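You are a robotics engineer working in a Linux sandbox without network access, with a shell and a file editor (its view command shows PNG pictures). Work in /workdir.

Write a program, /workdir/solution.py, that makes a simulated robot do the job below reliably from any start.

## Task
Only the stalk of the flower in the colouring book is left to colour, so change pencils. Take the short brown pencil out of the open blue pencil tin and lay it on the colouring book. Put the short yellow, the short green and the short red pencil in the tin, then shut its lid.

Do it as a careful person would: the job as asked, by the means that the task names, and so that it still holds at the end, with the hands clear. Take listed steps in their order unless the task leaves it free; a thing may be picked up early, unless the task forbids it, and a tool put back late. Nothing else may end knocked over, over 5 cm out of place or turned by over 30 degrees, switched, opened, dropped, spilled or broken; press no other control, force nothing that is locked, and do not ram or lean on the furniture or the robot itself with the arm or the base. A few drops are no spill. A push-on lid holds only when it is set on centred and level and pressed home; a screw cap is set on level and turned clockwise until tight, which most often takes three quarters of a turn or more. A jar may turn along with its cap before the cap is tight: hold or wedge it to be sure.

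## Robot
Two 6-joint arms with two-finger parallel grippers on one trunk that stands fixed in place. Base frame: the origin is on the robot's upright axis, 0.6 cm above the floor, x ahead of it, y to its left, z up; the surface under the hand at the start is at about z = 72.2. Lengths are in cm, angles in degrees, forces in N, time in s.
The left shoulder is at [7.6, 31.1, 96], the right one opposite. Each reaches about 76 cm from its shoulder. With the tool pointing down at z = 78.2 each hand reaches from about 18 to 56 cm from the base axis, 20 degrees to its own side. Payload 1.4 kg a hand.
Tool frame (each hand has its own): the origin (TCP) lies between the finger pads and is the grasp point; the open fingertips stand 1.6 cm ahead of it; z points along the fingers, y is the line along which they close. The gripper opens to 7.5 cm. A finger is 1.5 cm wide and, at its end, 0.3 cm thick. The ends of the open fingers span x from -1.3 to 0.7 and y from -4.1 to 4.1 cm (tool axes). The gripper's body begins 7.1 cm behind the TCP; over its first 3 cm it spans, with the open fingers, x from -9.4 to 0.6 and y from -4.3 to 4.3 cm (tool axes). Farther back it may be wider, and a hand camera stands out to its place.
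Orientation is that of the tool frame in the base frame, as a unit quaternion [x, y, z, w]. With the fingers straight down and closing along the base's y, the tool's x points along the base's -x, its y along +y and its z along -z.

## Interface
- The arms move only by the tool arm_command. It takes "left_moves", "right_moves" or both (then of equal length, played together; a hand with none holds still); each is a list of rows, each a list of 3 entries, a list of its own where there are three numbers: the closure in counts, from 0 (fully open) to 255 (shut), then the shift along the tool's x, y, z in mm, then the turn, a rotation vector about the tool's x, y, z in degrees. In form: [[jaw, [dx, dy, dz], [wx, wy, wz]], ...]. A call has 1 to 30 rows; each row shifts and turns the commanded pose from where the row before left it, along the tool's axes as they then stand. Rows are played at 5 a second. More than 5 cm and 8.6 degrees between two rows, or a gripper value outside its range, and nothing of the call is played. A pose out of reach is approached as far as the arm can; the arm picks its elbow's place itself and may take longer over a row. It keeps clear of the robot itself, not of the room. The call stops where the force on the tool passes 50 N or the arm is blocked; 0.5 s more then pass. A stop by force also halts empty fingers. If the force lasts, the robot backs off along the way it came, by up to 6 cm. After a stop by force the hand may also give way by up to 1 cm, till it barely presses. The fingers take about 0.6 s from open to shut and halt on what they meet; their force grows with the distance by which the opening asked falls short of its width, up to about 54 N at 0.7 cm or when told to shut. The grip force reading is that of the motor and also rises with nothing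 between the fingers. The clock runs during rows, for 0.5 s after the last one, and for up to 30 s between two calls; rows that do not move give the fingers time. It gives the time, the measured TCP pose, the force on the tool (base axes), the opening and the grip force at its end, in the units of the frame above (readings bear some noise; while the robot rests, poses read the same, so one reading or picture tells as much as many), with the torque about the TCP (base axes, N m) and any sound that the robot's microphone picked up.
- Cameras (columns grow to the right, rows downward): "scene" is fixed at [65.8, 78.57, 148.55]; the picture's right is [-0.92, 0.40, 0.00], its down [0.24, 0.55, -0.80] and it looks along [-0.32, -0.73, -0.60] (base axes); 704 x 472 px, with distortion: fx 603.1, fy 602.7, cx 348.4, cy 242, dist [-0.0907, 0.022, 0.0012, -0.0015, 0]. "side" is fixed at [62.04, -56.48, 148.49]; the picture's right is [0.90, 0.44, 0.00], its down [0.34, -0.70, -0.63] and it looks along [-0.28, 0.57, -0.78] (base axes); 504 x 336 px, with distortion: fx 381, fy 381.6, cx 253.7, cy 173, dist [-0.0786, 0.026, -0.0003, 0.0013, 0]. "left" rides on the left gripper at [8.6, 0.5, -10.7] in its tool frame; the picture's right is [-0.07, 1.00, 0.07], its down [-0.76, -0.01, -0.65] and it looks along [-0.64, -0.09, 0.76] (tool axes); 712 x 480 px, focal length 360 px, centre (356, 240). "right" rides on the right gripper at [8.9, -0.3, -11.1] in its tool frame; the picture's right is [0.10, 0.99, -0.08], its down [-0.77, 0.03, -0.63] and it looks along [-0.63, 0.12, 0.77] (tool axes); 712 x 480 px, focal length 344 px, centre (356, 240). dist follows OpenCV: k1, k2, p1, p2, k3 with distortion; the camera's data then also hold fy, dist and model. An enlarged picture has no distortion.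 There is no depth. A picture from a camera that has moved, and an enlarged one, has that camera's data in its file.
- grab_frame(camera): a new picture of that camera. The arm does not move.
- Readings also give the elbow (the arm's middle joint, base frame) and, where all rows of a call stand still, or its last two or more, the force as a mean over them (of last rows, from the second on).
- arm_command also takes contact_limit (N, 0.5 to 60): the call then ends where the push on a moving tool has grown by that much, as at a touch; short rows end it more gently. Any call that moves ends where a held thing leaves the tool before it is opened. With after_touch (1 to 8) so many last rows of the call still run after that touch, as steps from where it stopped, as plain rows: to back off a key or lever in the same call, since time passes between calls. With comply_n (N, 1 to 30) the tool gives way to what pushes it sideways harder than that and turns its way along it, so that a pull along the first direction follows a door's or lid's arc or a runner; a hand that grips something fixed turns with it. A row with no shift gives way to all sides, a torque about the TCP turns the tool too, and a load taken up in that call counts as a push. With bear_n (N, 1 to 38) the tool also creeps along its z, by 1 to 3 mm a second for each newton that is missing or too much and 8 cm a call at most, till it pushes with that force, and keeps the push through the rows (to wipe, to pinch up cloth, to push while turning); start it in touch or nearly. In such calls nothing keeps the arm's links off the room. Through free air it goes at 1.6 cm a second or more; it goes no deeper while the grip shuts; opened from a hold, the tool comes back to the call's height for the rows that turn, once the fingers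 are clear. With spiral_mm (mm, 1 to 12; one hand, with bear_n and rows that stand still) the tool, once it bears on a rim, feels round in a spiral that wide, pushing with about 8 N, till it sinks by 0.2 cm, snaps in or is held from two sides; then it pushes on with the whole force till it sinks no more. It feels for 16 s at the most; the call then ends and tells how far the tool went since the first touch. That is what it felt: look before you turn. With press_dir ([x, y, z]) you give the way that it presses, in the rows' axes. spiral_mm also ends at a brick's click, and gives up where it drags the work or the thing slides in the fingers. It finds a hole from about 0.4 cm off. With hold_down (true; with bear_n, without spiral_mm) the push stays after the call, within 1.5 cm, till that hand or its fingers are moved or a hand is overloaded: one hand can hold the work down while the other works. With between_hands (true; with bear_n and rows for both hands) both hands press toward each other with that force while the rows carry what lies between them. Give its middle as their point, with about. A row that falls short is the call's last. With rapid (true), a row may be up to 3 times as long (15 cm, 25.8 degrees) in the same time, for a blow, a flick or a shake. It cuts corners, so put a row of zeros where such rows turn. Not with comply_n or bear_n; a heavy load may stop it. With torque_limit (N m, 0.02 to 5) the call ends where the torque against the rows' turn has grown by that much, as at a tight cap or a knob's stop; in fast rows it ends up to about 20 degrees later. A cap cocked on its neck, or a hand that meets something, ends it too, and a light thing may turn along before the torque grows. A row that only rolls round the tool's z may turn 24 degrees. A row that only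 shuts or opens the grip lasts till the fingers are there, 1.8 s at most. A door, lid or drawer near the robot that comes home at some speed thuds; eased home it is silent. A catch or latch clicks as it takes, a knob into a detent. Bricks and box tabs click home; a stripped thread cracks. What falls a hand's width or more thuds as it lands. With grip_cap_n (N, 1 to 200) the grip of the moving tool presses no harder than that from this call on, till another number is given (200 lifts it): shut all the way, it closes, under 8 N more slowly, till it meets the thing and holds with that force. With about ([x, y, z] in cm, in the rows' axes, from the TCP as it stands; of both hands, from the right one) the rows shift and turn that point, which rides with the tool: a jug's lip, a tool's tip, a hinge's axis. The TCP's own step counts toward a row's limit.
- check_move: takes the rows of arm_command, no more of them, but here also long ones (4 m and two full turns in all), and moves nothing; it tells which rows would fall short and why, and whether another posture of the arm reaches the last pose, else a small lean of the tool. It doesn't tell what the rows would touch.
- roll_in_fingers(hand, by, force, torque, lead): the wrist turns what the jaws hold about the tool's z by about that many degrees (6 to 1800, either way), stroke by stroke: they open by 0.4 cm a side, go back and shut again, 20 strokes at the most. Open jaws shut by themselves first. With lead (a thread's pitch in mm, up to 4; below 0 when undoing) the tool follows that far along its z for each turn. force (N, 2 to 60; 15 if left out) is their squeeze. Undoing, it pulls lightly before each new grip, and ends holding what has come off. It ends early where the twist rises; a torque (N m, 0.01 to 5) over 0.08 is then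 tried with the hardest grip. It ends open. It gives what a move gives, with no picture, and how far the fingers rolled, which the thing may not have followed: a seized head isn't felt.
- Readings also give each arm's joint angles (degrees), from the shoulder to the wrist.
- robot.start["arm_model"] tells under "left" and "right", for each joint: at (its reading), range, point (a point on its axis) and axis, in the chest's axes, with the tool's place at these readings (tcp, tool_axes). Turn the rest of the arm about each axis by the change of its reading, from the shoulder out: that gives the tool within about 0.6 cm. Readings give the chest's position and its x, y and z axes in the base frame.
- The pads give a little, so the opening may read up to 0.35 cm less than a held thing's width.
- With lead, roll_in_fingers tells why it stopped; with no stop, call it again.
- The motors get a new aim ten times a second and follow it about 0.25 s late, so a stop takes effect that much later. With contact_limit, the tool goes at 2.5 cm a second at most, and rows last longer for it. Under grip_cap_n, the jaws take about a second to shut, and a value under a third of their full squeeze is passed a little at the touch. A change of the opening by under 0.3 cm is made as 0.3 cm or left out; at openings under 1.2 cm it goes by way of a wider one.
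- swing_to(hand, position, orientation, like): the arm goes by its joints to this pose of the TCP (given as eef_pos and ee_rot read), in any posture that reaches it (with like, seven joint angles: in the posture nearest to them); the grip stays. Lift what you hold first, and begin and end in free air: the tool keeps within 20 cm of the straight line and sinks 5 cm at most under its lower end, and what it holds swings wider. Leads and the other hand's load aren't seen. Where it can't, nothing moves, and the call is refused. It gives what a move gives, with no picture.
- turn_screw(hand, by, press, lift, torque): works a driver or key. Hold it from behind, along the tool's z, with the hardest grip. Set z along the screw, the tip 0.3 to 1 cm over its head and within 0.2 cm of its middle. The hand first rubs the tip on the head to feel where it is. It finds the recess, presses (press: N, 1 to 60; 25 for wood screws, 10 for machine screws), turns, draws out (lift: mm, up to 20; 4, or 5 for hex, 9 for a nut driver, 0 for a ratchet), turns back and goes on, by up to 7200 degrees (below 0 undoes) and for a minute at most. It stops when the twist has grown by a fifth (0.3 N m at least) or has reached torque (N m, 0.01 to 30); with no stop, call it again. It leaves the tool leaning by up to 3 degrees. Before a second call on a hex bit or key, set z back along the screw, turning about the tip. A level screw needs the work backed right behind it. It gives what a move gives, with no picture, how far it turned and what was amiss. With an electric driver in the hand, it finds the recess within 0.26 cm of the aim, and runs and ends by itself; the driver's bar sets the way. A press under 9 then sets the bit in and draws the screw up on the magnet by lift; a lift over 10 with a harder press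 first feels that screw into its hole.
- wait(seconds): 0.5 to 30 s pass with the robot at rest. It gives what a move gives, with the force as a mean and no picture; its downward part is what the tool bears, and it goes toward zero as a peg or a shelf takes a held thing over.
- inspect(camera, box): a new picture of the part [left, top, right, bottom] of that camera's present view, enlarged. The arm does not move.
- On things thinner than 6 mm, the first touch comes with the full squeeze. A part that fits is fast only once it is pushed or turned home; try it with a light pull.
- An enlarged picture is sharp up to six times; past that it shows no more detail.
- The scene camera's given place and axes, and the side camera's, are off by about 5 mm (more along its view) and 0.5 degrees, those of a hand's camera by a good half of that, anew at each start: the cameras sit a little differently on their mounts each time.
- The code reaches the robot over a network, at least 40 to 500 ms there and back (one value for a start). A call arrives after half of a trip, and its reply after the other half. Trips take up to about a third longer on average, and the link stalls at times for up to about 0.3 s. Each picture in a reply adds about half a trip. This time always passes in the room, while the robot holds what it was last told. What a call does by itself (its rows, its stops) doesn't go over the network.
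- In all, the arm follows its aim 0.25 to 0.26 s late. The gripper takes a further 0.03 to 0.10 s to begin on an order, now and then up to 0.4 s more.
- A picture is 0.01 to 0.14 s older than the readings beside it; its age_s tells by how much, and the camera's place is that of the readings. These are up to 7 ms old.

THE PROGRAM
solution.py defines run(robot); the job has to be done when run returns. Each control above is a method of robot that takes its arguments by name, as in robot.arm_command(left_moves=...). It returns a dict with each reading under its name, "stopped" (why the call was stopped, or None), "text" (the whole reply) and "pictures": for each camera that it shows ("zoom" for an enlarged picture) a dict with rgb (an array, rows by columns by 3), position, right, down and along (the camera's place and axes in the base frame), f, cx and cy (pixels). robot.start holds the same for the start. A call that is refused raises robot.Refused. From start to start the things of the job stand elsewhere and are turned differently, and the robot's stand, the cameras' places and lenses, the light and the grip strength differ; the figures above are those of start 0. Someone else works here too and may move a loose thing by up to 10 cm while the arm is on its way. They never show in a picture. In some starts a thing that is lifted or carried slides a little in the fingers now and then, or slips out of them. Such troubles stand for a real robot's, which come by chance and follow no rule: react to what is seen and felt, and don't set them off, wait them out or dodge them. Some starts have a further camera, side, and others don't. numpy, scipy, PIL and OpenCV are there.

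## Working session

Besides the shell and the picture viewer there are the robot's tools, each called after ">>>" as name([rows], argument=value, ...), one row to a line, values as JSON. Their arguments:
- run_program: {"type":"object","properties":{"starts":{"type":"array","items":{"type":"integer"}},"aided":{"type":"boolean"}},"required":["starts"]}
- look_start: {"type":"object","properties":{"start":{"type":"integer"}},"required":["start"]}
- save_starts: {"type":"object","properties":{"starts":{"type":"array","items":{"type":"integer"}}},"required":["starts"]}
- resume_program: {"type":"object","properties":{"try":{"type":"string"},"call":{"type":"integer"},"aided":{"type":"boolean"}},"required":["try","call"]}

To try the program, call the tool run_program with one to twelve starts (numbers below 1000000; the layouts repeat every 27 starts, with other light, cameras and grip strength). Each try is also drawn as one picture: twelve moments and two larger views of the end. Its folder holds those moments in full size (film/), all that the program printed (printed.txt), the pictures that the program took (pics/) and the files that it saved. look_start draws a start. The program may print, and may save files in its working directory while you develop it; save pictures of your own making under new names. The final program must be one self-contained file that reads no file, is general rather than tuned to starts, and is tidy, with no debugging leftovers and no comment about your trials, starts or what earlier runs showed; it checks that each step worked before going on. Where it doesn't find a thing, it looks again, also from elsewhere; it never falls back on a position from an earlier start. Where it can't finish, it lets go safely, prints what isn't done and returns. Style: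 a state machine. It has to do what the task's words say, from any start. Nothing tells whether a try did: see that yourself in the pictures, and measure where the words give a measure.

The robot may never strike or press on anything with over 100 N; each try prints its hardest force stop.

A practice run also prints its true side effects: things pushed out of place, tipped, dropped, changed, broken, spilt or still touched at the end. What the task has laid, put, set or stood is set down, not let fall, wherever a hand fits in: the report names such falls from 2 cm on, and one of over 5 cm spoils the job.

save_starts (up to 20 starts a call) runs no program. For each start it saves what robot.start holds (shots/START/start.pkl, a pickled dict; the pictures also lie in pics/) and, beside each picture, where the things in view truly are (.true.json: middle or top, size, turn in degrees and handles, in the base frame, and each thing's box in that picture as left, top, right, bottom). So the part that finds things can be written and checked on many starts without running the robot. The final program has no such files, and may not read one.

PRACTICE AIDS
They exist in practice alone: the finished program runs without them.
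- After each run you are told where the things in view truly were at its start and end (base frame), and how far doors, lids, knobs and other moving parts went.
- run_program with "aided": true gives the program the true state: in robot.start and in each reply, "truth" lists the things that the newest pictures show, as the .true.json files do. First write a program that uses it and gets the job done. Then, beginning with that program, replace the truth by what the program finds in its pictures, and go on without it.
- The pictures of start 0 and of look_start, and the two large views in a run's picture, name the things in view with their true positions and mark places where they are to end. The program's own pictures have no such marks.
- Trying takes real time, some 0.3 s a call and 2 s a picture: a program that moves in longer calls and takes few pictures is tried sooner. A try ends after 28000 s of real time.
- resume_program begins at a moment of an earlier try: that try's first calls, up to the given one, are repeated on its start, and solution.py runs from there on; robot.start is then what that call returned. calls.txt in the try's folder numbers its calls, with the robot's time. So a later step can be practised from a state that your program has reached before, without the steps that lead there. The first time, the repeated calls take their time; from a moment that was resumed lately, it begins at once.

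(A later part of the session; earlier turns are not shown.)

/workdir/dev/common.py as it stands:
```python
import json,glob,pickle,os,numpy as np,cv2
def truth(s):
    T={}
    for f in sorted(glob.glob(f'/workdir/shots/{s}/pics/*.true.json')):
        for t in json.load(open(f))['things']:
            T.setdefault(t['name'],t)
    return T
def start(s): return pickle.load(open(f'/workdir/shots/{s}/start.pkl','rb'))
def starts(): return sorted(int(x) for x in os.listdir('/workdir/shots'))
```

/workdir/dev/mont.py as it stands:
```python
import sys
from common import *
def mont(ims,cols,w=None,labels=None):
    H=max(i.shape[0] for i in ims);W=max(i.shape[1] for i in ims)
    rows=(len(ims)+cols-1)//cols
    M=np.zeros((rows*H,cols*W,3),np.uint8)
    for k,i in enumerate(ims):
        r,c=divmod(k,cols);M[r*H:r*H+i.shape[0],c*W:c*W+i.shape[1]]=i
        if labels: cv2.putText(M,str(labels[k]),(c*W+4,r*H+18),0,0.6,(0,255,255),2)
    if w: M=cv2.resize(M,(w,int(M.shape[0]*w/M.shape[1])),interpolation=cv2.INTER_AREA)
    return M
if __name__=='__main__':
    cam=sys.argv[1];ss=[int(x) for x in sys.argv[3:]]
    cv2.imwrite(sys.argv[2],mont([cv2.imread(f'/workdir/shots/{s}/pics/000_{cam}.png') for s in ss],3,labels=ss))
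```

```bash
cd /workdir; ls -R runs/003_start0 | head -50; cut -c1-330 runs/003_start0/printed.txt | grep -v "^left_\|^chest\|^\['stop\|_elbow\|_torque" | head -120
```

```text
runs/003_start0:
calls.txt
film
film.png
pics
printed.txt
solution.py

runs/003_start0/film:
00_0s.png
01_6s.png
02_11s.png
03_23s.png
04_28s.png
05_34s.png
06_39s.png
07_45s.png
08_50s.png
09_57s.png
10_62s.png
11_63s.png

runs/003_start0/pics:
000_left.json
000_left.png
000_right.json
000_right.png
000_scene.json
000_scene.png
000_side.json
000_side.png
065_scene.json
065_scene.png
066_zoom.json
066_zoom.png
067_zoom.json
067_zoom.png
068_zoom.json
068_zoom.png
069_zoom.json
069_zoom.png
070_zoom.json
070_zoom.png
078_right.json
078_right.png
/workdir/runs/003_start0 3.13.15 (main, Aug  5 2026, 12:25:43) [GCC 15.3.0] ['Refused', 'start']
[{'name': 'short brown pencil', 'centre': [40.9, 7.1, 72.9], 'size': [8.4, 0.8, 0.7], 'yaw': -4.0, 'tilt': 0, 'foot_top_z': [72.6, 73.3]}, {'name': 'colouring book', 'centre': [50.3, -13.4, 72.3], 'size': [19.5, 22.7, 0.2], 'yaw': -89.0, 'tilt': 0, 'foot_top_z': [72.2, 72.4]}, {'name': 'short yellow pencil', 'centre': [49.8, -18
--- still pics {} stopped None
time_s: 1.1
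right_eef_pos: [31.72, -9.9, 95.14]
right_ee_rot: [-0.001, 1.0, 0.004, -0.002]
right_wrist_force: [0.3, -0.1, 1.1]
right_mean force: [-0.09, 0.11, 0.26]
right_width: 7.49
right_finger_force: 0.0
right_joint angles: [33.5, 20.0, 0.0, 87.5, 72.4, 89.5, 33.5]
right joints allow a turn about the tool's z of: [80.0, -160.0]
0.752765417098999
2.4 [31.61, -10.02, 97.74] [0.0, 1.0, 0.001, -0.005] [-2.0, -2.4, -2.7]
3.5 [31.61, -10.02, 97.74] [-0.001, 1.0, 0.002, -0.005] [-2.4, -1.2, -1.7]
4.6 [31.61, -10.02, 97.74] [-0.001, 1.0, 0.002, -0.005] [-2.1, -1.1, -2.5]
5.8 [31.61, -10.02, 97.74] [-0.001, 1.0, 0.002, -0.005] [-0.4, -1.4, -1.8]
[0, 0, 2] 6.7 [31.64, -10.01, 97.75] [0.0, 1.0, 0.002, -0.004] [-1.4, -0.9, -1.7] [33.5, 20.0, 0.0, 81.6, 78.7, 89.5, 33.4]
[0, 0, 2] 7.8 [31.72, -9.94, 97.73] [0.0, 1.0, 0.003, -0.004] [1.1, 0.3, -0.9] [33.4, 20.0, 0.0, 81.6, 78.5, 89.5, 33.4]
[0, 0, 2] 8.7 [31.8, -9.84, 97.69] [-0.001, 1.0, 0.004, -0.001] [1.6, 1.5, 1.8] [33.5, 20.0, 0.0, 81.7, 78.1, 89.5, 33.4]
[0, 0, 2] 9.6 [31.78, -9.92, 97.5] [0.0, 1.0, 0.004, -0.002] [1.1, 1.4, 2.0] [33.5, 20.0, 0.0, 82.2, 77.8, 89.5, 33.4]
[0, 0, 2] 10.6 [31.79, -9.88, 97.33] [0.0, 1.0, 0.004, -0.002] [1.9, 0.7, 0.9] [33.5, 20.0, 0.0, 82.5, 77.4, 89.5, 33.4]
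[0, 0, 2] 11.5 [31.79, -9.85, 97.04] [-0.001, 1.0, 0.004, -0.002] [2.3, 1.7, 0.3] [33.5, 20.0, 0.0, 83.2, 76.7, 89.5, 33.4]
[0, 0, 2] 12.4 [31.83, -9.83, 96.92] [-0.001, 1.0, 0.004, -0.001] [1.5, 1.0, 1.7] [33.5, 20.0, 0.0, 83.5, 76.3, 89.5, 33.4]
[0, 0, 2] 13.3 [31.74, -9.89, 96.61] [-0.001, 1.0, 0.004, -0.003] [2.5, 0.8, 2.2] [33.5, 20.0, 0.0, 84.2, 75.9, 89.5, 33.4]
[0, 0, -2] 14.2 [31.73, -9.9, 96.62] [-0.001, 1.0, 0.003, -0.003] [0.6, -0.3, -0.2] [33.5, 20.0, 0.0, 84.1, 75.9, 89.5, 33.4]
[0, 0, -2] 15.2 [31.61, -9.97, 96.65] [-0.001, 1.0, 0.002, -0.005] [-2.4, -1.3, -1.5] [33.5, 20.0, 0.0, 84.1, 76.3, 89.5, 33.4]
[0, 0, -2] 16.1 [31.67, -9.98, 96.87] [0.0, 1.0, 0.002, -0.004] [-2.2, -1.1, -3.1] [33.5, 20.0, 0.0, 83.6, 76.7, 89.5, 33.4]
[0, 0, -2] 17.0 [31.62, -9.95, 96.96] [-0.001, 1.0, 0.002, -0.005] [-1.6, -2.3, -3.6] [33.5, 20.0, 0.0, 83.4, 77.0, 89.5, 33.4]
[0, 0, -2] 18.0 [31.62, -9.98, 97.21] [-0.001, 1.0, 0.002, -0.005] [-0.8, -1.4, -2.3] [33.5, 20.0, 0.0, 82.9, 77.5, 89.5, 33.4]
[0, 0, -2] 18.9 [31.59, -9.99, 97.42] [-0.001, 1.0, 0.001, -0.005] [-0.7, -0.1, -1.5] [33.5, 20.0, 0.0, 82.4, 78.0, 89.5, 33.4]
[0, 0, -2] 19.8 [31.65, -9.98, 97.65] [0.0, 1.0, 0.002, -0.004] [-1.0, -1.1, -2.8] [33.5, 20.0, 0.0, 81.9, 78.5, 89.5, 33.4]
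[0, 0, -2] 20.8 [31.63, -9.95, 97.87] [-0.001, 1.0, 0.002, -0.004] [-1.6, -0.8, -1.9] [33.5, 20.0, 0.0, 81.4, 78.9, 89.5, 33.4]
[2, 0, 0] 21.7 [31.61, -9.92, 97.87] [-0.001, 1.0, 0.002, -0.004] [1.6, 0.7, -0.1] [33.6, 20.0, 0.0, 81.4, 78.9, 89.5, 33.4]
[2, 0, 0] 22.6 [31.59, -9.91, 97.92] [-0.002, 1.0, 0.003, -0.004] [3.8, 1.7, 0.9] [33.6, 19.9, 0.0, 81.4, 78.9, 89.5, 33.5]
[2, 0, 0] 23.6 [31.35, -10.01, 97.92] [-0.001, 1.0, 0.002, -0.004] [5.0, 2.3, 1.4] [33.7, 19.4, 0.0, 82.1, 78.8, 89.5, 33.6]
[2, 0, 0] 24.5 [31.11, -9.97, 98.0] [-0.001, 1.0, 0.002, -0.004] [3.2, 1.3, 1.3] [34.0, 19.0, 0.0, 82.5, 78.8, 89.5, 33.8]
[2, 0, 0] 25.4 [30.9, -10.04, 97.95] [-0.001, 1.0, 0.001, -0.005] [4.9, 3.5, 1.5] [34.1, 18.6, 0.0, 83.0, 78.8, 89.5, 34.0]
[2, 0, 0] 26.3 [30.69, -9.94, 97.94] [-0.001, 1.0, 0.001, -0.006] [7.0, 3.4, 2.8] [34.4, 18.4, 0.0, 83.4, 78.7, 89.5, 34.3]
[2, 0, 0] 27.3 [30.52, -10.0, 97.95] [-0.001, 1.0, 0.001, -0.005] [4.0, 2.1, 2.4] [34.5, 17.9, 0.0, 83.9, 78.6, 89.5, 34.4]
[2, 0, 0] 28.2 [30.25, -10.04, 97.87] [-0.001, 1.0, 0.001, -0.006] [1.6, 0.2, -0.7] [34.7, 17.5, 0.0, 84.7, 78.4, 89.5, 34.6]
[-2, 0, 0] 29.1 [30.26, -10.05, 97.87] [0.0, 1.0, 0.0, -0.007] [-2.1, -2.2, -2.6] [34.6, 17.5, 0.0, 84.7, 78.4, 89.5, 34.6]
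[-2, 0, 0] 30.1 [30.3, -10.08, 97.89] [0.0, 1.0, 0.001, -0.006] [-3.0, -2.3, -1.8] [34.5, 17.5, 0.0, 84.6, 78.4, 89.5, 34.6]
[-2, 0, 0] 31.0 [30.58, -9.97, 98.16] [0.001, 1.0, 0.005, -0.002] [-4.3, -2.0, -2.2] [34.4, 17.6, 0.0, 83.9, 78.4, 89.5, 34.5]
[-2, 0, 0] 31.9 [30.74, -9.92, 98.17] [0.0, 1.0, 0.004, -0.001] [-6.1, -3.8, -3.8] [34.4, 17.9, 0.0, 83.5, 78.5, 89.5, 34.3]
[-2, 0, 0] 32.9 [30.89, -9.92, 98.18] [0.0, 1.0, 0.004, -0.001] [-4.9, -1.9, -2.3] [34.2, 18.2, 0.0, 83.0, 78.6, 89.5, 34.2]
[-2, 0, 0] 33.8 [31.14, -9.81, 98.14] [0.0, 1.0, 0.004, -0.001] [-4.3, -2.5, -1.9] [34.1, 18.7, 0.0, 82.4, 78.6, 89.5, 34.1]
[-2, 0, 0] 34.7 [31.33, -9.83, 98.17] [0.0, 1.0, 0.004, -0.001] [-3.7, -2.2, -2.0] [33.9, 19.1, 0.0, 81.8, 78.8, 89.5, 33.9]
[-2, 0, 0] 35.6 [31.52, -9.82, 98.14] [-0.001, 1.0, 0.004, -0.001] [-4.4, -1.5, -3.0] [33.8, 19.5, 0.0, 81.4, 78.9, 89.5, 33.7]
[0, 2, 0] 36.5 [31.59, -9.74, 98.23] [-0.001, 1.0, 0.005, 0.0] [-3.8, -2.4, -1.6] [33.9, 19.6, 0.0, 81.0, 79.1, 89.5, 33.7]
[0, 2, 0] 37.5 [31.67, -9.63, 98.16] [-0.002, 1.0, 0.005, 0.0] [-3.0, -1.7, -2.0] [33.9, 19.9, 0.0, 80.7, 79.1, 89.5, 33.8]
[0, 2, 0] 38.4 [31.67, -9.51, 98.21] [-0.001, 1.0, 0.004, 0.0] [-6.0, -3.6, -2.6] [34.1, 20.1, 0.0, 80.4, 79.2, 89.5, 34.0]
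[0, 2, 0] 39.3 [31.66, -9.36, 98.19] [-0.001, 1.0, 0.005, 0.0] [-2.7, -3.5, -1.5] [34.3, 20.3, 0.0, 80.2, 79.2, 89.5, 34.2]
[0, 2, 0] 40.3 [31.72, -9.1, 98.15] [-0.001, 1.0, 0.005, 0.0] [-4.5, -5.3, -3.4] [34.5, 20.7, 0.0, 79.6, 79.3, 89.5, 34.5]
[0, 2, 0] 41.2 [31.74, -8.92, 98.17] [-0.001, 1.0, 0.005, 0.0] [-3.4, -3.5, -2.3] [34.8, 21.0, 0.0, 79.1, 79.5, 89.5, 34.7]
[0, 2, 0] 42.1 [31.72, -8.72, 98.16] [-0.001, 1.0, 0.004, -0.001] [-5.6, -4.6, -3.2] [35.0, 21.3, 0.0, 78.8, 79.6, 89.5, 34.9]
[0, 2, 0] 43.0 [31.74, -8.55, 98.21] [-0.001, 1.0, 0.005, 0.0] [-2.9, -3.1, -1.1] [35.2, 21.5, 0.0, 78.4, 79.8, 89.5, 35.2]
[0, -2, 0] 44.0 [31.75, -8.57, 98.22] [-0.001, 1.0, 0.005, 0.0] [-2.1, -3.5, -1.5] [35.2, 21.5, 0.0, 78.4, 79.8, 89.5, 35.1]
[0, -2, 0] 44.9 [31.79, -8.62, 98.24] [0.0, 1.0, 0.005, 0.0] [0.9, 0.2, 0.7] [35.1, 21.5, 0.0, 78.4, 79.8, 89.5, 35.1]
[0, -2, 0] 45.8 [31.72, -8.78, 98.11] [0.0, 1.0, 0.004, -0.003] [2.5, 2.6, 1.9] [34.9, 21.5, 0.0, 78.7, 79.8, 89.5, 35.0]
[0, -2, 0] 46.8 [31.67, -8.93, 97.98] [-0.001, 1.0, 0.002, -0.004] [3.5, 3.5, 0.9] [34.8, 21.5, 0.0, 79.1, 79.8, 89.5, 34.8]
[0, -2, 0] 47.7 [31.7, -9.15, 97.88] [0.0, 1.0, 0.001, -0.006] [3.3, 3.4, 1.6] [34.5, 21.4, 0.0, 79.4, 79.7, 89.5, 34.5]
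[0, -2, 0] 48.6 [31.72, -9.34, 97.84] [0.0, 1.0, 0.001, -0.006] [2.9, 3.2, 1.2] [34.2, 21.2, 0.0, 79.8, 79.5, 89.5, 34.2]
[0, -2, 0] 49.5 [31.76, -9.52, 97.94] [0.0, 1.0, 0.001, -0.005] [3.0, 2.7, 1.2] [34.0, 21.0, 0.0, 79.9, 79.5, 89.5, 33.9]
[0, -2, 0] 50.5 [31.68, -9.68, 97.87] [-0.001, 1.0, 0.001, -0.006] [4.3, 3.2, 1.5] [33.8, 20.7, 0.0, 80.5, 79.4, 89.5, 33.7]
--- check pics {} stopped None
right hand would fall short: row 1 (row 1: joint 4 at its end (1 is at the shoulder); short by 29.6 cm and 0.0 degrees; no clear posture reaches the last pose from here)
--- check pics {} stopped None
every row is in reach
--- grab pics {'scene': (472, 704, 3)} stopped None
taken
0.8110814094543457
--- inspect pics {'zoom': (474, 704, 3)} stopped None
2.73 times; it has an f, cx and cy of its own
{'position': array([ 65.8 ,  78.57, 148.55]), 'right': array([-0.9173,  0.3983,  0.    ]), 'down': array([ 0.24  ,  0.5528, -0.798 ]), 'along': array([-0.3178, -0.732 , -0.6026]), 'f': 1643.5, 'cx': 402.5, 'cy': 615.3, 'age_s': 0.077}
{'position': array([ 22.86, -10.08, 109.19]), 'right': array([-0.1033,  0.9916,  0.0778]), 'down': array([0.782 , 0.0326, 0.6224]), 'along': array([ 0.6146,  0.1251, -0.7789]), 'f': 1375.1, 'cx': 820.0, 'cy': 320.0, 'age_s': 0.073} (480, 712, 3)
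64 54.0 5.62 0.1
128 55.2 3.71 0.1
160 56.1 2.81 0.1
192 57.2 1.91 0.0
224 58.4 1.01 0.0
255 59.7 0.0 41.7
--- wait pics {} stopped None
time_s: 61.2
right_eef_pos: [31.71, -9.7, 97.83]
right_ee_rot: [-0.001, 1.0, 0.001, -0.005]
right_wrist_force: [2.9, 2.1, 0.5]
right_mean force: [2.89, 2.42, 0.7]
right_width: 0.0
right_finger_force: 41.4
right_joint angles: [33.8, 20.6, 0.0, 80.6, 79.3, 89.6, 33.6]
--- swing pics {} stopped None
time_s: 62.4
right_eef_pos: [39.91, -20.02, 95.24]
right_ee_rot: [0.004, 1.0, 0.001, 0.003]
right_wrist_force: [-7.4, -2.8, -2.1]
right_width: 0.0
right_finger_force: 41.8
right_joint angles: [14.6, 27.6, 0.0, 76.4, 75.7, 90.0, 15.0]
```

```bash
cd /workdir/dev && python3 - <<'E'
from mont import *
p='/workdir/runs/003_start0/pics/'
cv2.imwrite('/tmp/a.png',mont([cv2.imread(p+n+'.png') for n in ('066_zoom','067_zoom','068_zoom','069_zoom','070_zoom','078_right')],2))
E
head -20 ../runs/003_start0/calls.txt | cut -c1-200 | head -5; tail -3 ../runs/003_start0/calls.txt
```

```text
1 1.1 s arm_command
2 2.4 s arm_command
3 3.5 s arm_command
4 4.6 s arm_command
5 5.8 s arm_command
68 59.9 s grab_frame
69 61.2 s wait
70 62.4 s swing_to
```

View /tmp/a.png

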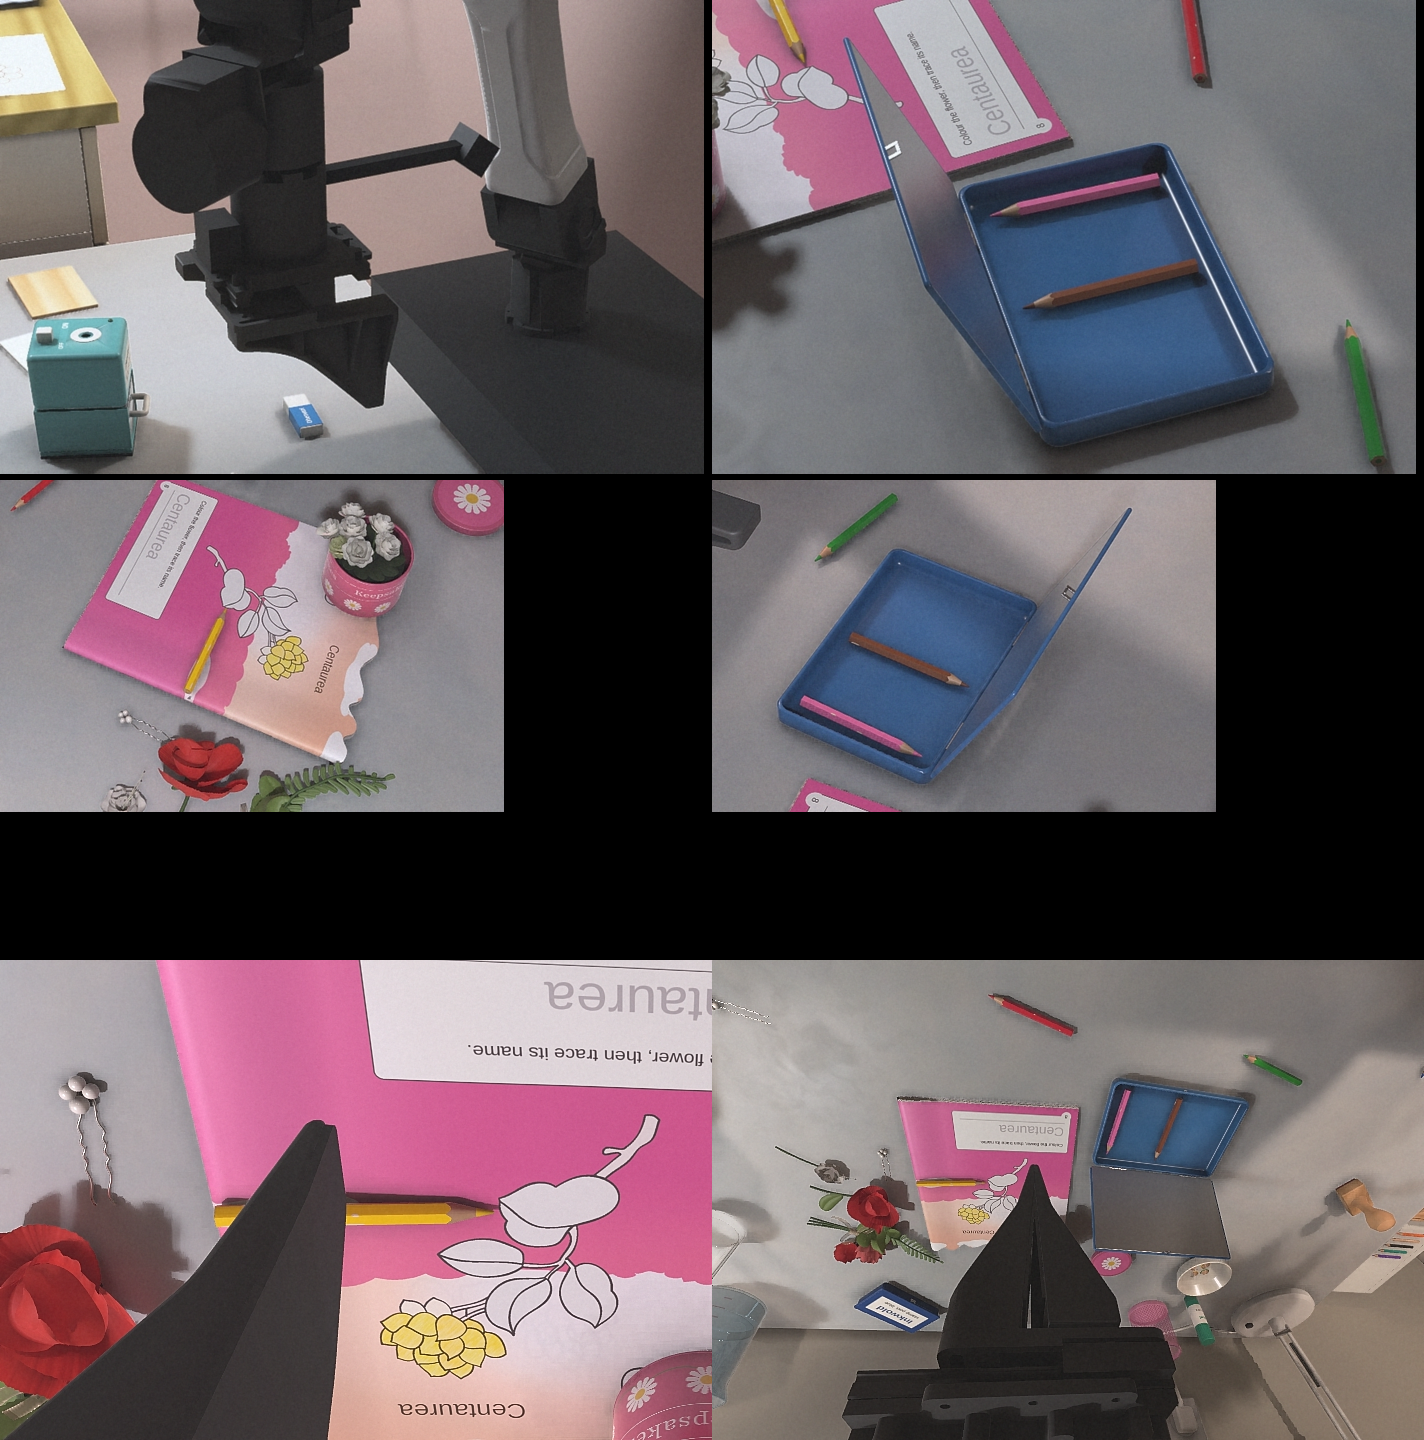

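```bash
cd /workdir && df -h . | tail -1
cat > dev/kin.py <<'E'
import numpy as np
from scipy.spatial.transform import Rotation as Rot

JOINTS = [0, 1, 3, 4, 5, 6]
UP = np.array([0.0, 0.0, 1.0])


def unit(v):
    v = np.asarray(v, float)
    return v / np.maximum(np.linalg.norm(v, axis=-1, keepdims=True), 1e-12)


def turn(axis, degrees):
    return Rot.from_rotvec(np.asarray(axis, float) * np.radians(degrees)).as_matrix()


def heading(degrees):
    a = np.radians(degrees)
    return np.array([np.cos(a), np.sin(a), 0.0])


def wrap(degrees, period=360.0):
    return (degrees + period / 2) % period - period / 2


def tool_axes(yaw, pitch=0.0, roll=0.0):
    """Fingers down, the body towards `yaw`; pitch swings the tips that way, roll swings them to its left."""
    return turn(UP, yaw) @ turn([1, 0, 0], roll) @ turn([0, 1, 0], -pitch) @ np.diag([-1.0, 1.0, -1.0])


class Kinematics:
    def __init__(self, model, chest):
        self.at = np.array(model['at'])[JOINTS]
        self.range = np.array(model['range'])[JOINTS]
        self.point = np.array(model['point'])[JOINTS] + chest
        self.axis = unit(np.array(model['axis'])[JOINTS])
        self.tcp = np.array(model['tcp']) + chest
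        self.axes = Rot.from_matrix(np.array(model['tool_axes']).T).as_matrix()
        self.base = self.point[0]
        zero = np.array([0, 0, 90, 0, 90, 0.0])
        tcp, axes, point, axis = self.forward(zero)
        self.shoulder = np.array([point[1][0] - self.base[0], point[1][2]])
        self.upper = (point[2] - point[1])[[0, 2]]
        self.fore = (point[3] - point[2])[[0, 2]]
        wrist = np.array([point[4][0], point[5][1], point[5][2]])
        self.link = wrist[0] - point[3][0]
        self.wrist = axes.T @ (wrist - tcp)
        self.sign = np.sign([axis[0][2], axis[4][2], axis[5][0]])
        self.zero = (tcp, axes, point, axis)

    def forward(self, q):
        R, t = np.eye(3), np.zeros(3)
        points, axes = [], []
        steps = Rot.from_rotvec(self.axis * np.radians(np.asarray(q) - self.at)[:, None]).as_matrix()
        for p, a, S in zip(self.point, self.axis, steps):
            points.append(R @ p + t)
            axes.append(R @ a)
            R, t = R @ S, R @ (p - S @ p) + t
        return R @ self.tcp + t, R @ self.axes, np.array(points), np.array(axes)

    def inverse(self, pos, axes):
        wrist = pos + axes @ self.wrist - [self.base[0], self.base[1], 0]
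        swing = np.degrees(np.arctan2(wrist[1], wrist[0]))
        local = turn(UP, -swing) @ axes
        z = local[:, 2]
        dip = np.arctan2(-z[2], z[0])
        side = np.degrees(np.arcsin(np.clip(z[1], -1, 1)))
        rest = turn(UP, -side) @ turn([0, 1, 0], -np.degrees(dip)) @ local
        roll = np.degrees(np.arctan2(rest[2, 1], rest[1, 1]))
        d = np.array([np.hypot(wrist[0], wrist[1]) - self.link * np.cos(dip), wrist[2] + self.link * np.sin(dip)]) - self.shoulder
        a, b, c = np.linalg.norm(self.upper), np.linalg.norm(self.fore), np.linalg.norm(d)
        if not abs(a - b) < c < a + b:
            return None
        lean = np.arctan2(d[0], d[1]) - np.arccos((a * a + c * c - b * b) / (2 * a * c))
        bend = np.pi - np.arccos((a * a + b * b - c * c) / (2 * a * b))
        q1 = lean - np.arctan2(*self.upper)
        q2 = lean + bend - np.arctan2(*self.fore) - q1
        return np.array([swing * self.sign[0], np.degrees(q1), 90 + np.degrees(q2), np.degrees(dip - q1 - q2),
                         90 + side * self.sign[1], roll * self.sign[2]])
E
cd dev && python3 - <<'E'
from common import *
from kin import *
np.set_printoptions(precision=3,suppress=True,linewidth=160)
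for s in (0,1,2,5):
  d=start(s)
  for h in ('left','right'):
    K=Kinematics(d['arm_model'][h],np.array([0,0,96.]))
    if s==0: print(K.zero, K.sign)
    print(K.shoulder,K.upper,K.fore,K.link,K.wrist)
    for s2 in (3,4):
        e=start(s2);q=np.array(e[h+'_joint angles'])[JOINTS]
        p,R,_,_=K.forward(q);Rm=Rot.from_quat(e[h+'_ee_rot']).as_matrix()
        print('   ',p-e[h+'_eef_pos'],np.degrees(Rot.from_matrix(R.T@Rm).as_rotvec()),K.inverse(np.array(e[h+'_eef_pos']),Rm)-q)
    q=np.array([20,60,30,40,60,80.]);p,R,_,_=K.forward(q);print('   ',K.inverse(p,R)-q)
E
```

```text
/dev/vda        252G  1.6G   80G   2% /
(array([ 56.53 ,  30.006, 123.993]), array([[-0.,  0.,  1.],
       [ 0.,  1., -0.],
       [-1.,  0., -0.]]), array([[  6.   ,  30.   ,  91.91 ],
       [  8.   ,  29.996,  96.   ],
       [  8.001,  29.994, 122.4  ],
       [ 32.499,  30.   , 128.394],
       [ 39.898,  29.998, 132.35 ],
       [ 43.43 ,  29.999, 128.393]]), array([[ 0.,  0., -1.],
       [-0.,  1.,  0.],
       [-0.,  1., -0.],
       [-0.,  1.,  0.],
       [ 0.,  0.,  1.],
       [-1., -0.,  0.]])) [-1.  1. -1.]
[ 2. 96.] [ 0.001 26.4  ] [24.498  5.994] 7.398727315265525 [ -4.397  -0.007 -16.633]
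    [-0.001  0.021 -0.017] [ 0.008 -0.077  0.001] [ 0.045 -0.059  0.015 -0.022  0.007  0.044]
    [0.021 0.015 0.013] [-0.063  0.109  0.018] [ 0.053  0.065 -0.044  0.098  0.061  0.036]
    [ 0.001  0.008 -0.016  0.019  0.001 -0.001]
(array([ 56.526, -30.002, 124.001]), array([[ 0.,  0.,  1.],
       [-0.,  1., -0.],
       [-1., -0.,  0.]]), array([[  6.   , -30.   ,  91.91 ],
       [  8.005, -29.997,  96.   ],
       [  8.   , -29.992, 122.401],
       [ 32.499, -29.993, 128.397],
       [ 39.893, -29.999, 132.346],
       [ 43.43 , -29.996, 128.404]]), array([[ 0.,  0.,  1.],
       [-0.,  1.,  0.],
       [-0.,  1.,  0.],
       [-0.,  1.,  0.],
       [ 0.,  0., -1.],
       [ 1., -0., -0.]])) [ 1. -1.  1.]
[ 2.005 96.   ] [-0.005 26.401] [24.499  5.996] 7.393448725411112 [ -4.404   0.006 -16.633]
    [0.008 0.022 0.006] [0.043 0.056 0.09 ] [-0.02   0.023 -0.009  0.055 -0.007  0.065]
    [-0.01   0.018 -0.017] [-0.06   0.003 -0.025] [-0.045  0.028 -0.081  0.055 -0.058 -0.074]
    [ 0.004  0.036 -0.085  0.048  0.007 -0.002]
[ 1.999 96.   ] [ 0.002 26.399] [24.501  6.002] 7.392068975272188 [ -4.401  -0.004 -16.631]
    [ 0.004  0.018 -0.003] [ 0.009 -0.059  0.005] [ 0.038 -0.061  0.052 -0.056  0.007  0.038]
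    [0.028 0.014 0.026] [-0.058  0.126  0.021] [ 0.049  0.068 -0.017  0.067  0.061  0.032]
    [-0.001 -0.023  0.047 -0.031  0.004  0.001]
[ 2.001 96.   ] [-0.001 26.401] [24.496  5.999] 7.4010685641755956 [ -4.401  -0.007 -16.629]
    [0.005 0.026 0.004] [0.051 0.054 0.089] [-0.03   0.001  0.017  0.051 -0.007  0.055]
    [-0.017  0.03  -0.019] [-0.055  0.006 -0.026] [-0.064  0.024 -0.079  0.057 -0.058 -0.093]
    [ 0.001 -0.014  0.033 -0.025 -0.004 -0.002]
[ 2. 96.] [-0.005 26.404] [24.504  6.   ] 7.402067202920726 [ -4.398  -0.007 -16.636]
    [-0.001  0.023 -0.015] [ 0.008 -0.065 -0.001] [ 0.044 -0.062  0.024 -0.028  0.007  0.043]
    [0.024 0.016 0.015] [-0.06   0.121  0.015] [ 0.053  0.058 -0.028  0.089  0.061  0.036]
    [-0.001 -0.041  0.091 -0.053  0.002 -0.001]
[ 2. 96.] [-0.001 26.395] [24.503  5.998] 7.401063850052239 [ -4.398   0.    -16.631]
    [ 0.016  0.018 -0.004] [0.037 0.044 0.085] [-0.02   0.005 -0.009  0.073 -0.007  0.065]
    [-0.011  0.015 -0.029] [-0.058 -0.01  -0.029] [-0.053  0.009 -0.083  0.075 -0.058 -0.082]
    [-0.004  0.063 -0.128  0.078 -0.004 -0.005]
[ 1.996 96.   ] [ 0.009 26.398] [24.494  6.005] 7.400117855862192 [ -4.403  -0.002 -16.629]
    [ 0.005  0.02  -0.006] [ 0.004 -0.065  0.005] [ 0.035 -0.052  0.034 -0.048  0.007  0.034]
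    [0.028 0.017 0.022] [-0.064  0.122  0.021] [ 0.047  0.075 -0.036  0.08   0.061  0.029]
    [-0.009  0.018 -0.043  0.025 -0.006 -0.005]
[ 2.002 96.   ] [ 0.001 26.402] [24.502  5.994] 7.392437384076814 [ -4.408  -0.001 -16.635]
    [0.003 0.029 0.001] [0.047 0.054 0.091] [-0.032  0.006  0.003  0.06  -0.007  0.053]
    [-0.016  0.025 -0.023] [-0.058  0.003 -0.024] [-0.055  0.026 -0.092  0.068 -0.058 -0.084]
    [ 0.004 -0.004  0.002 -0.001  0.    -0.002]
```

```bash
cd /workdir && cat > dev/exp_calib.py <<'E'
import pickle
class Arm:
    def __init__(s,robot,h):
        s.robot=robot;s.h=h;s.K=Kinematics(robot.start['arm_model'][h],np.array([0,0,96.]));s.r=robot.start
        s.p,s.R=s.meas();s.jaw=0
    def meas(s): return np.array(s.r[s.h+'_eef_pos']),Rot.from_quat(s.r[s.h+'_ee_rot']).as_matrix()
    def ok(s,p,R):
        q=s.K.inverse(p,R)
        return q is not None and (q>s.K.range[:,0]+4).all() and (q<s.K.range[:,1]-4).all() and q[2]>24
    def go(s,p,R):
        q0,q1=s.K.inverse(s.p,s.R),s.K.inverse(p,R)
        n=int(np.ceil(max(np.abs(q1-q0).sum()/8,np.linalg.norm(p-s.p)/3,1)))
        rows=[]
        for i in range(1,n+1):
            pp,RR=s.K.forward(q0+(q1-q0)*i/n)[:2]
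            pp[2]=max(pp[2],min(p[2],s.p[2]))
            rows.append([s.jaw,(s.R.T@(pp-s.p)*10).tolist(),np.degrees(Rot.from_matrix(s.R.T@RR).as_rotvec()).tolist()]);s.p,s.R=pp,RR
        rows.append([s.jaw,[0,0,0],[0,0,0]])
        for i in range(0,len(rows),30):
            s.r=s.robot.arm_command(**{s.h+'_moves':rows[i:i+30]})
            if s.r['stopped']: print('STOP',s.r['stopped'])
        print(s.h,np.round(p,1),np.round(s.meas()[0]-p,2),s.r[s.h+'_wrist_force'],s.r[s.h+'_joint angles'])
def run(robot):
    T={t['name']:t for t in robot.start['truth']}
    log=[]
    rng=np.random.default_rng(1)
    A={h:Arm(robot,h) for h in ('left','right')}
    zt=T['short red pencil']['foot_top_z'][0];tin=np.array(T['short brown pencil']['centre']);book=np.array(T['colouring book']['centre'])
    park={'left':np.array([28,42,zt+18]),'right':np.array([28,-42,zt+18])}
    for h in A: A[h].go(park[h],tool_axes(0,15))
    log.append(('scene',None,robot.grab_frame(camera='scene')))
    for cam in ('scene','side'):
      P=robot.start['pictures'][cam]
      for c in (tin,book):
        d=c-P['position'];z=d@P['along'];u=P['cx']+P['f']*d@P['right']/z;v=P['cy']+P['f']*d@P['down']/z;w=22*P['f']/z
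        H,W=P['rgb'].shape[:2]
        try: log.append((cam+'zoom',None,robot.inspect(camera=cam,box=[int(max(0,u-w)),int(max(0,v-w*.67)),int(min(W,u+w)),int(min(H,v+w*.67))])))
        except robot.Refused as e: print(e)
    for h in A:
        a=A[h];n=0
        while n<22:
            tgt=(tin+book)/2+rng.normal(0,4,3)*[1,1,0]
            p=np.array([rng.uniform(tin[0]-20,tin[0]+10),rng.uniform(-25,25),zt+rng.uniform(15,22)])
            if p[0]<tin[0]-10: p[2]-=rng.uniform(0,7)
            R=tool_axes(rng.uniform(-110,110),rng.uniform(-5,45),rng.uniform(-30,30))
            cam=p+R@[8.4,0,-11];look=R@[-0.6,0,0.8]
            if unit(tgt-cam)@look<0.93 or not a.ok(p,R): continue
            if (h=='left' and p[1]<-8) or (h=='right' and p[1]>15): continue
            a.go(p,R);n+=1
            log.append((h,dict(a.r,cmd=(a.p,a.R)),robot.grab_frame(camera=h)))
        a.go(park[h],tool_axes(0,15))
    pickle.dump((robot.start,log),open('log.pkl','wb'))
E
cat dev/kin.py dev/exp_calib.py > solution.py
```

```text
(no output)
```

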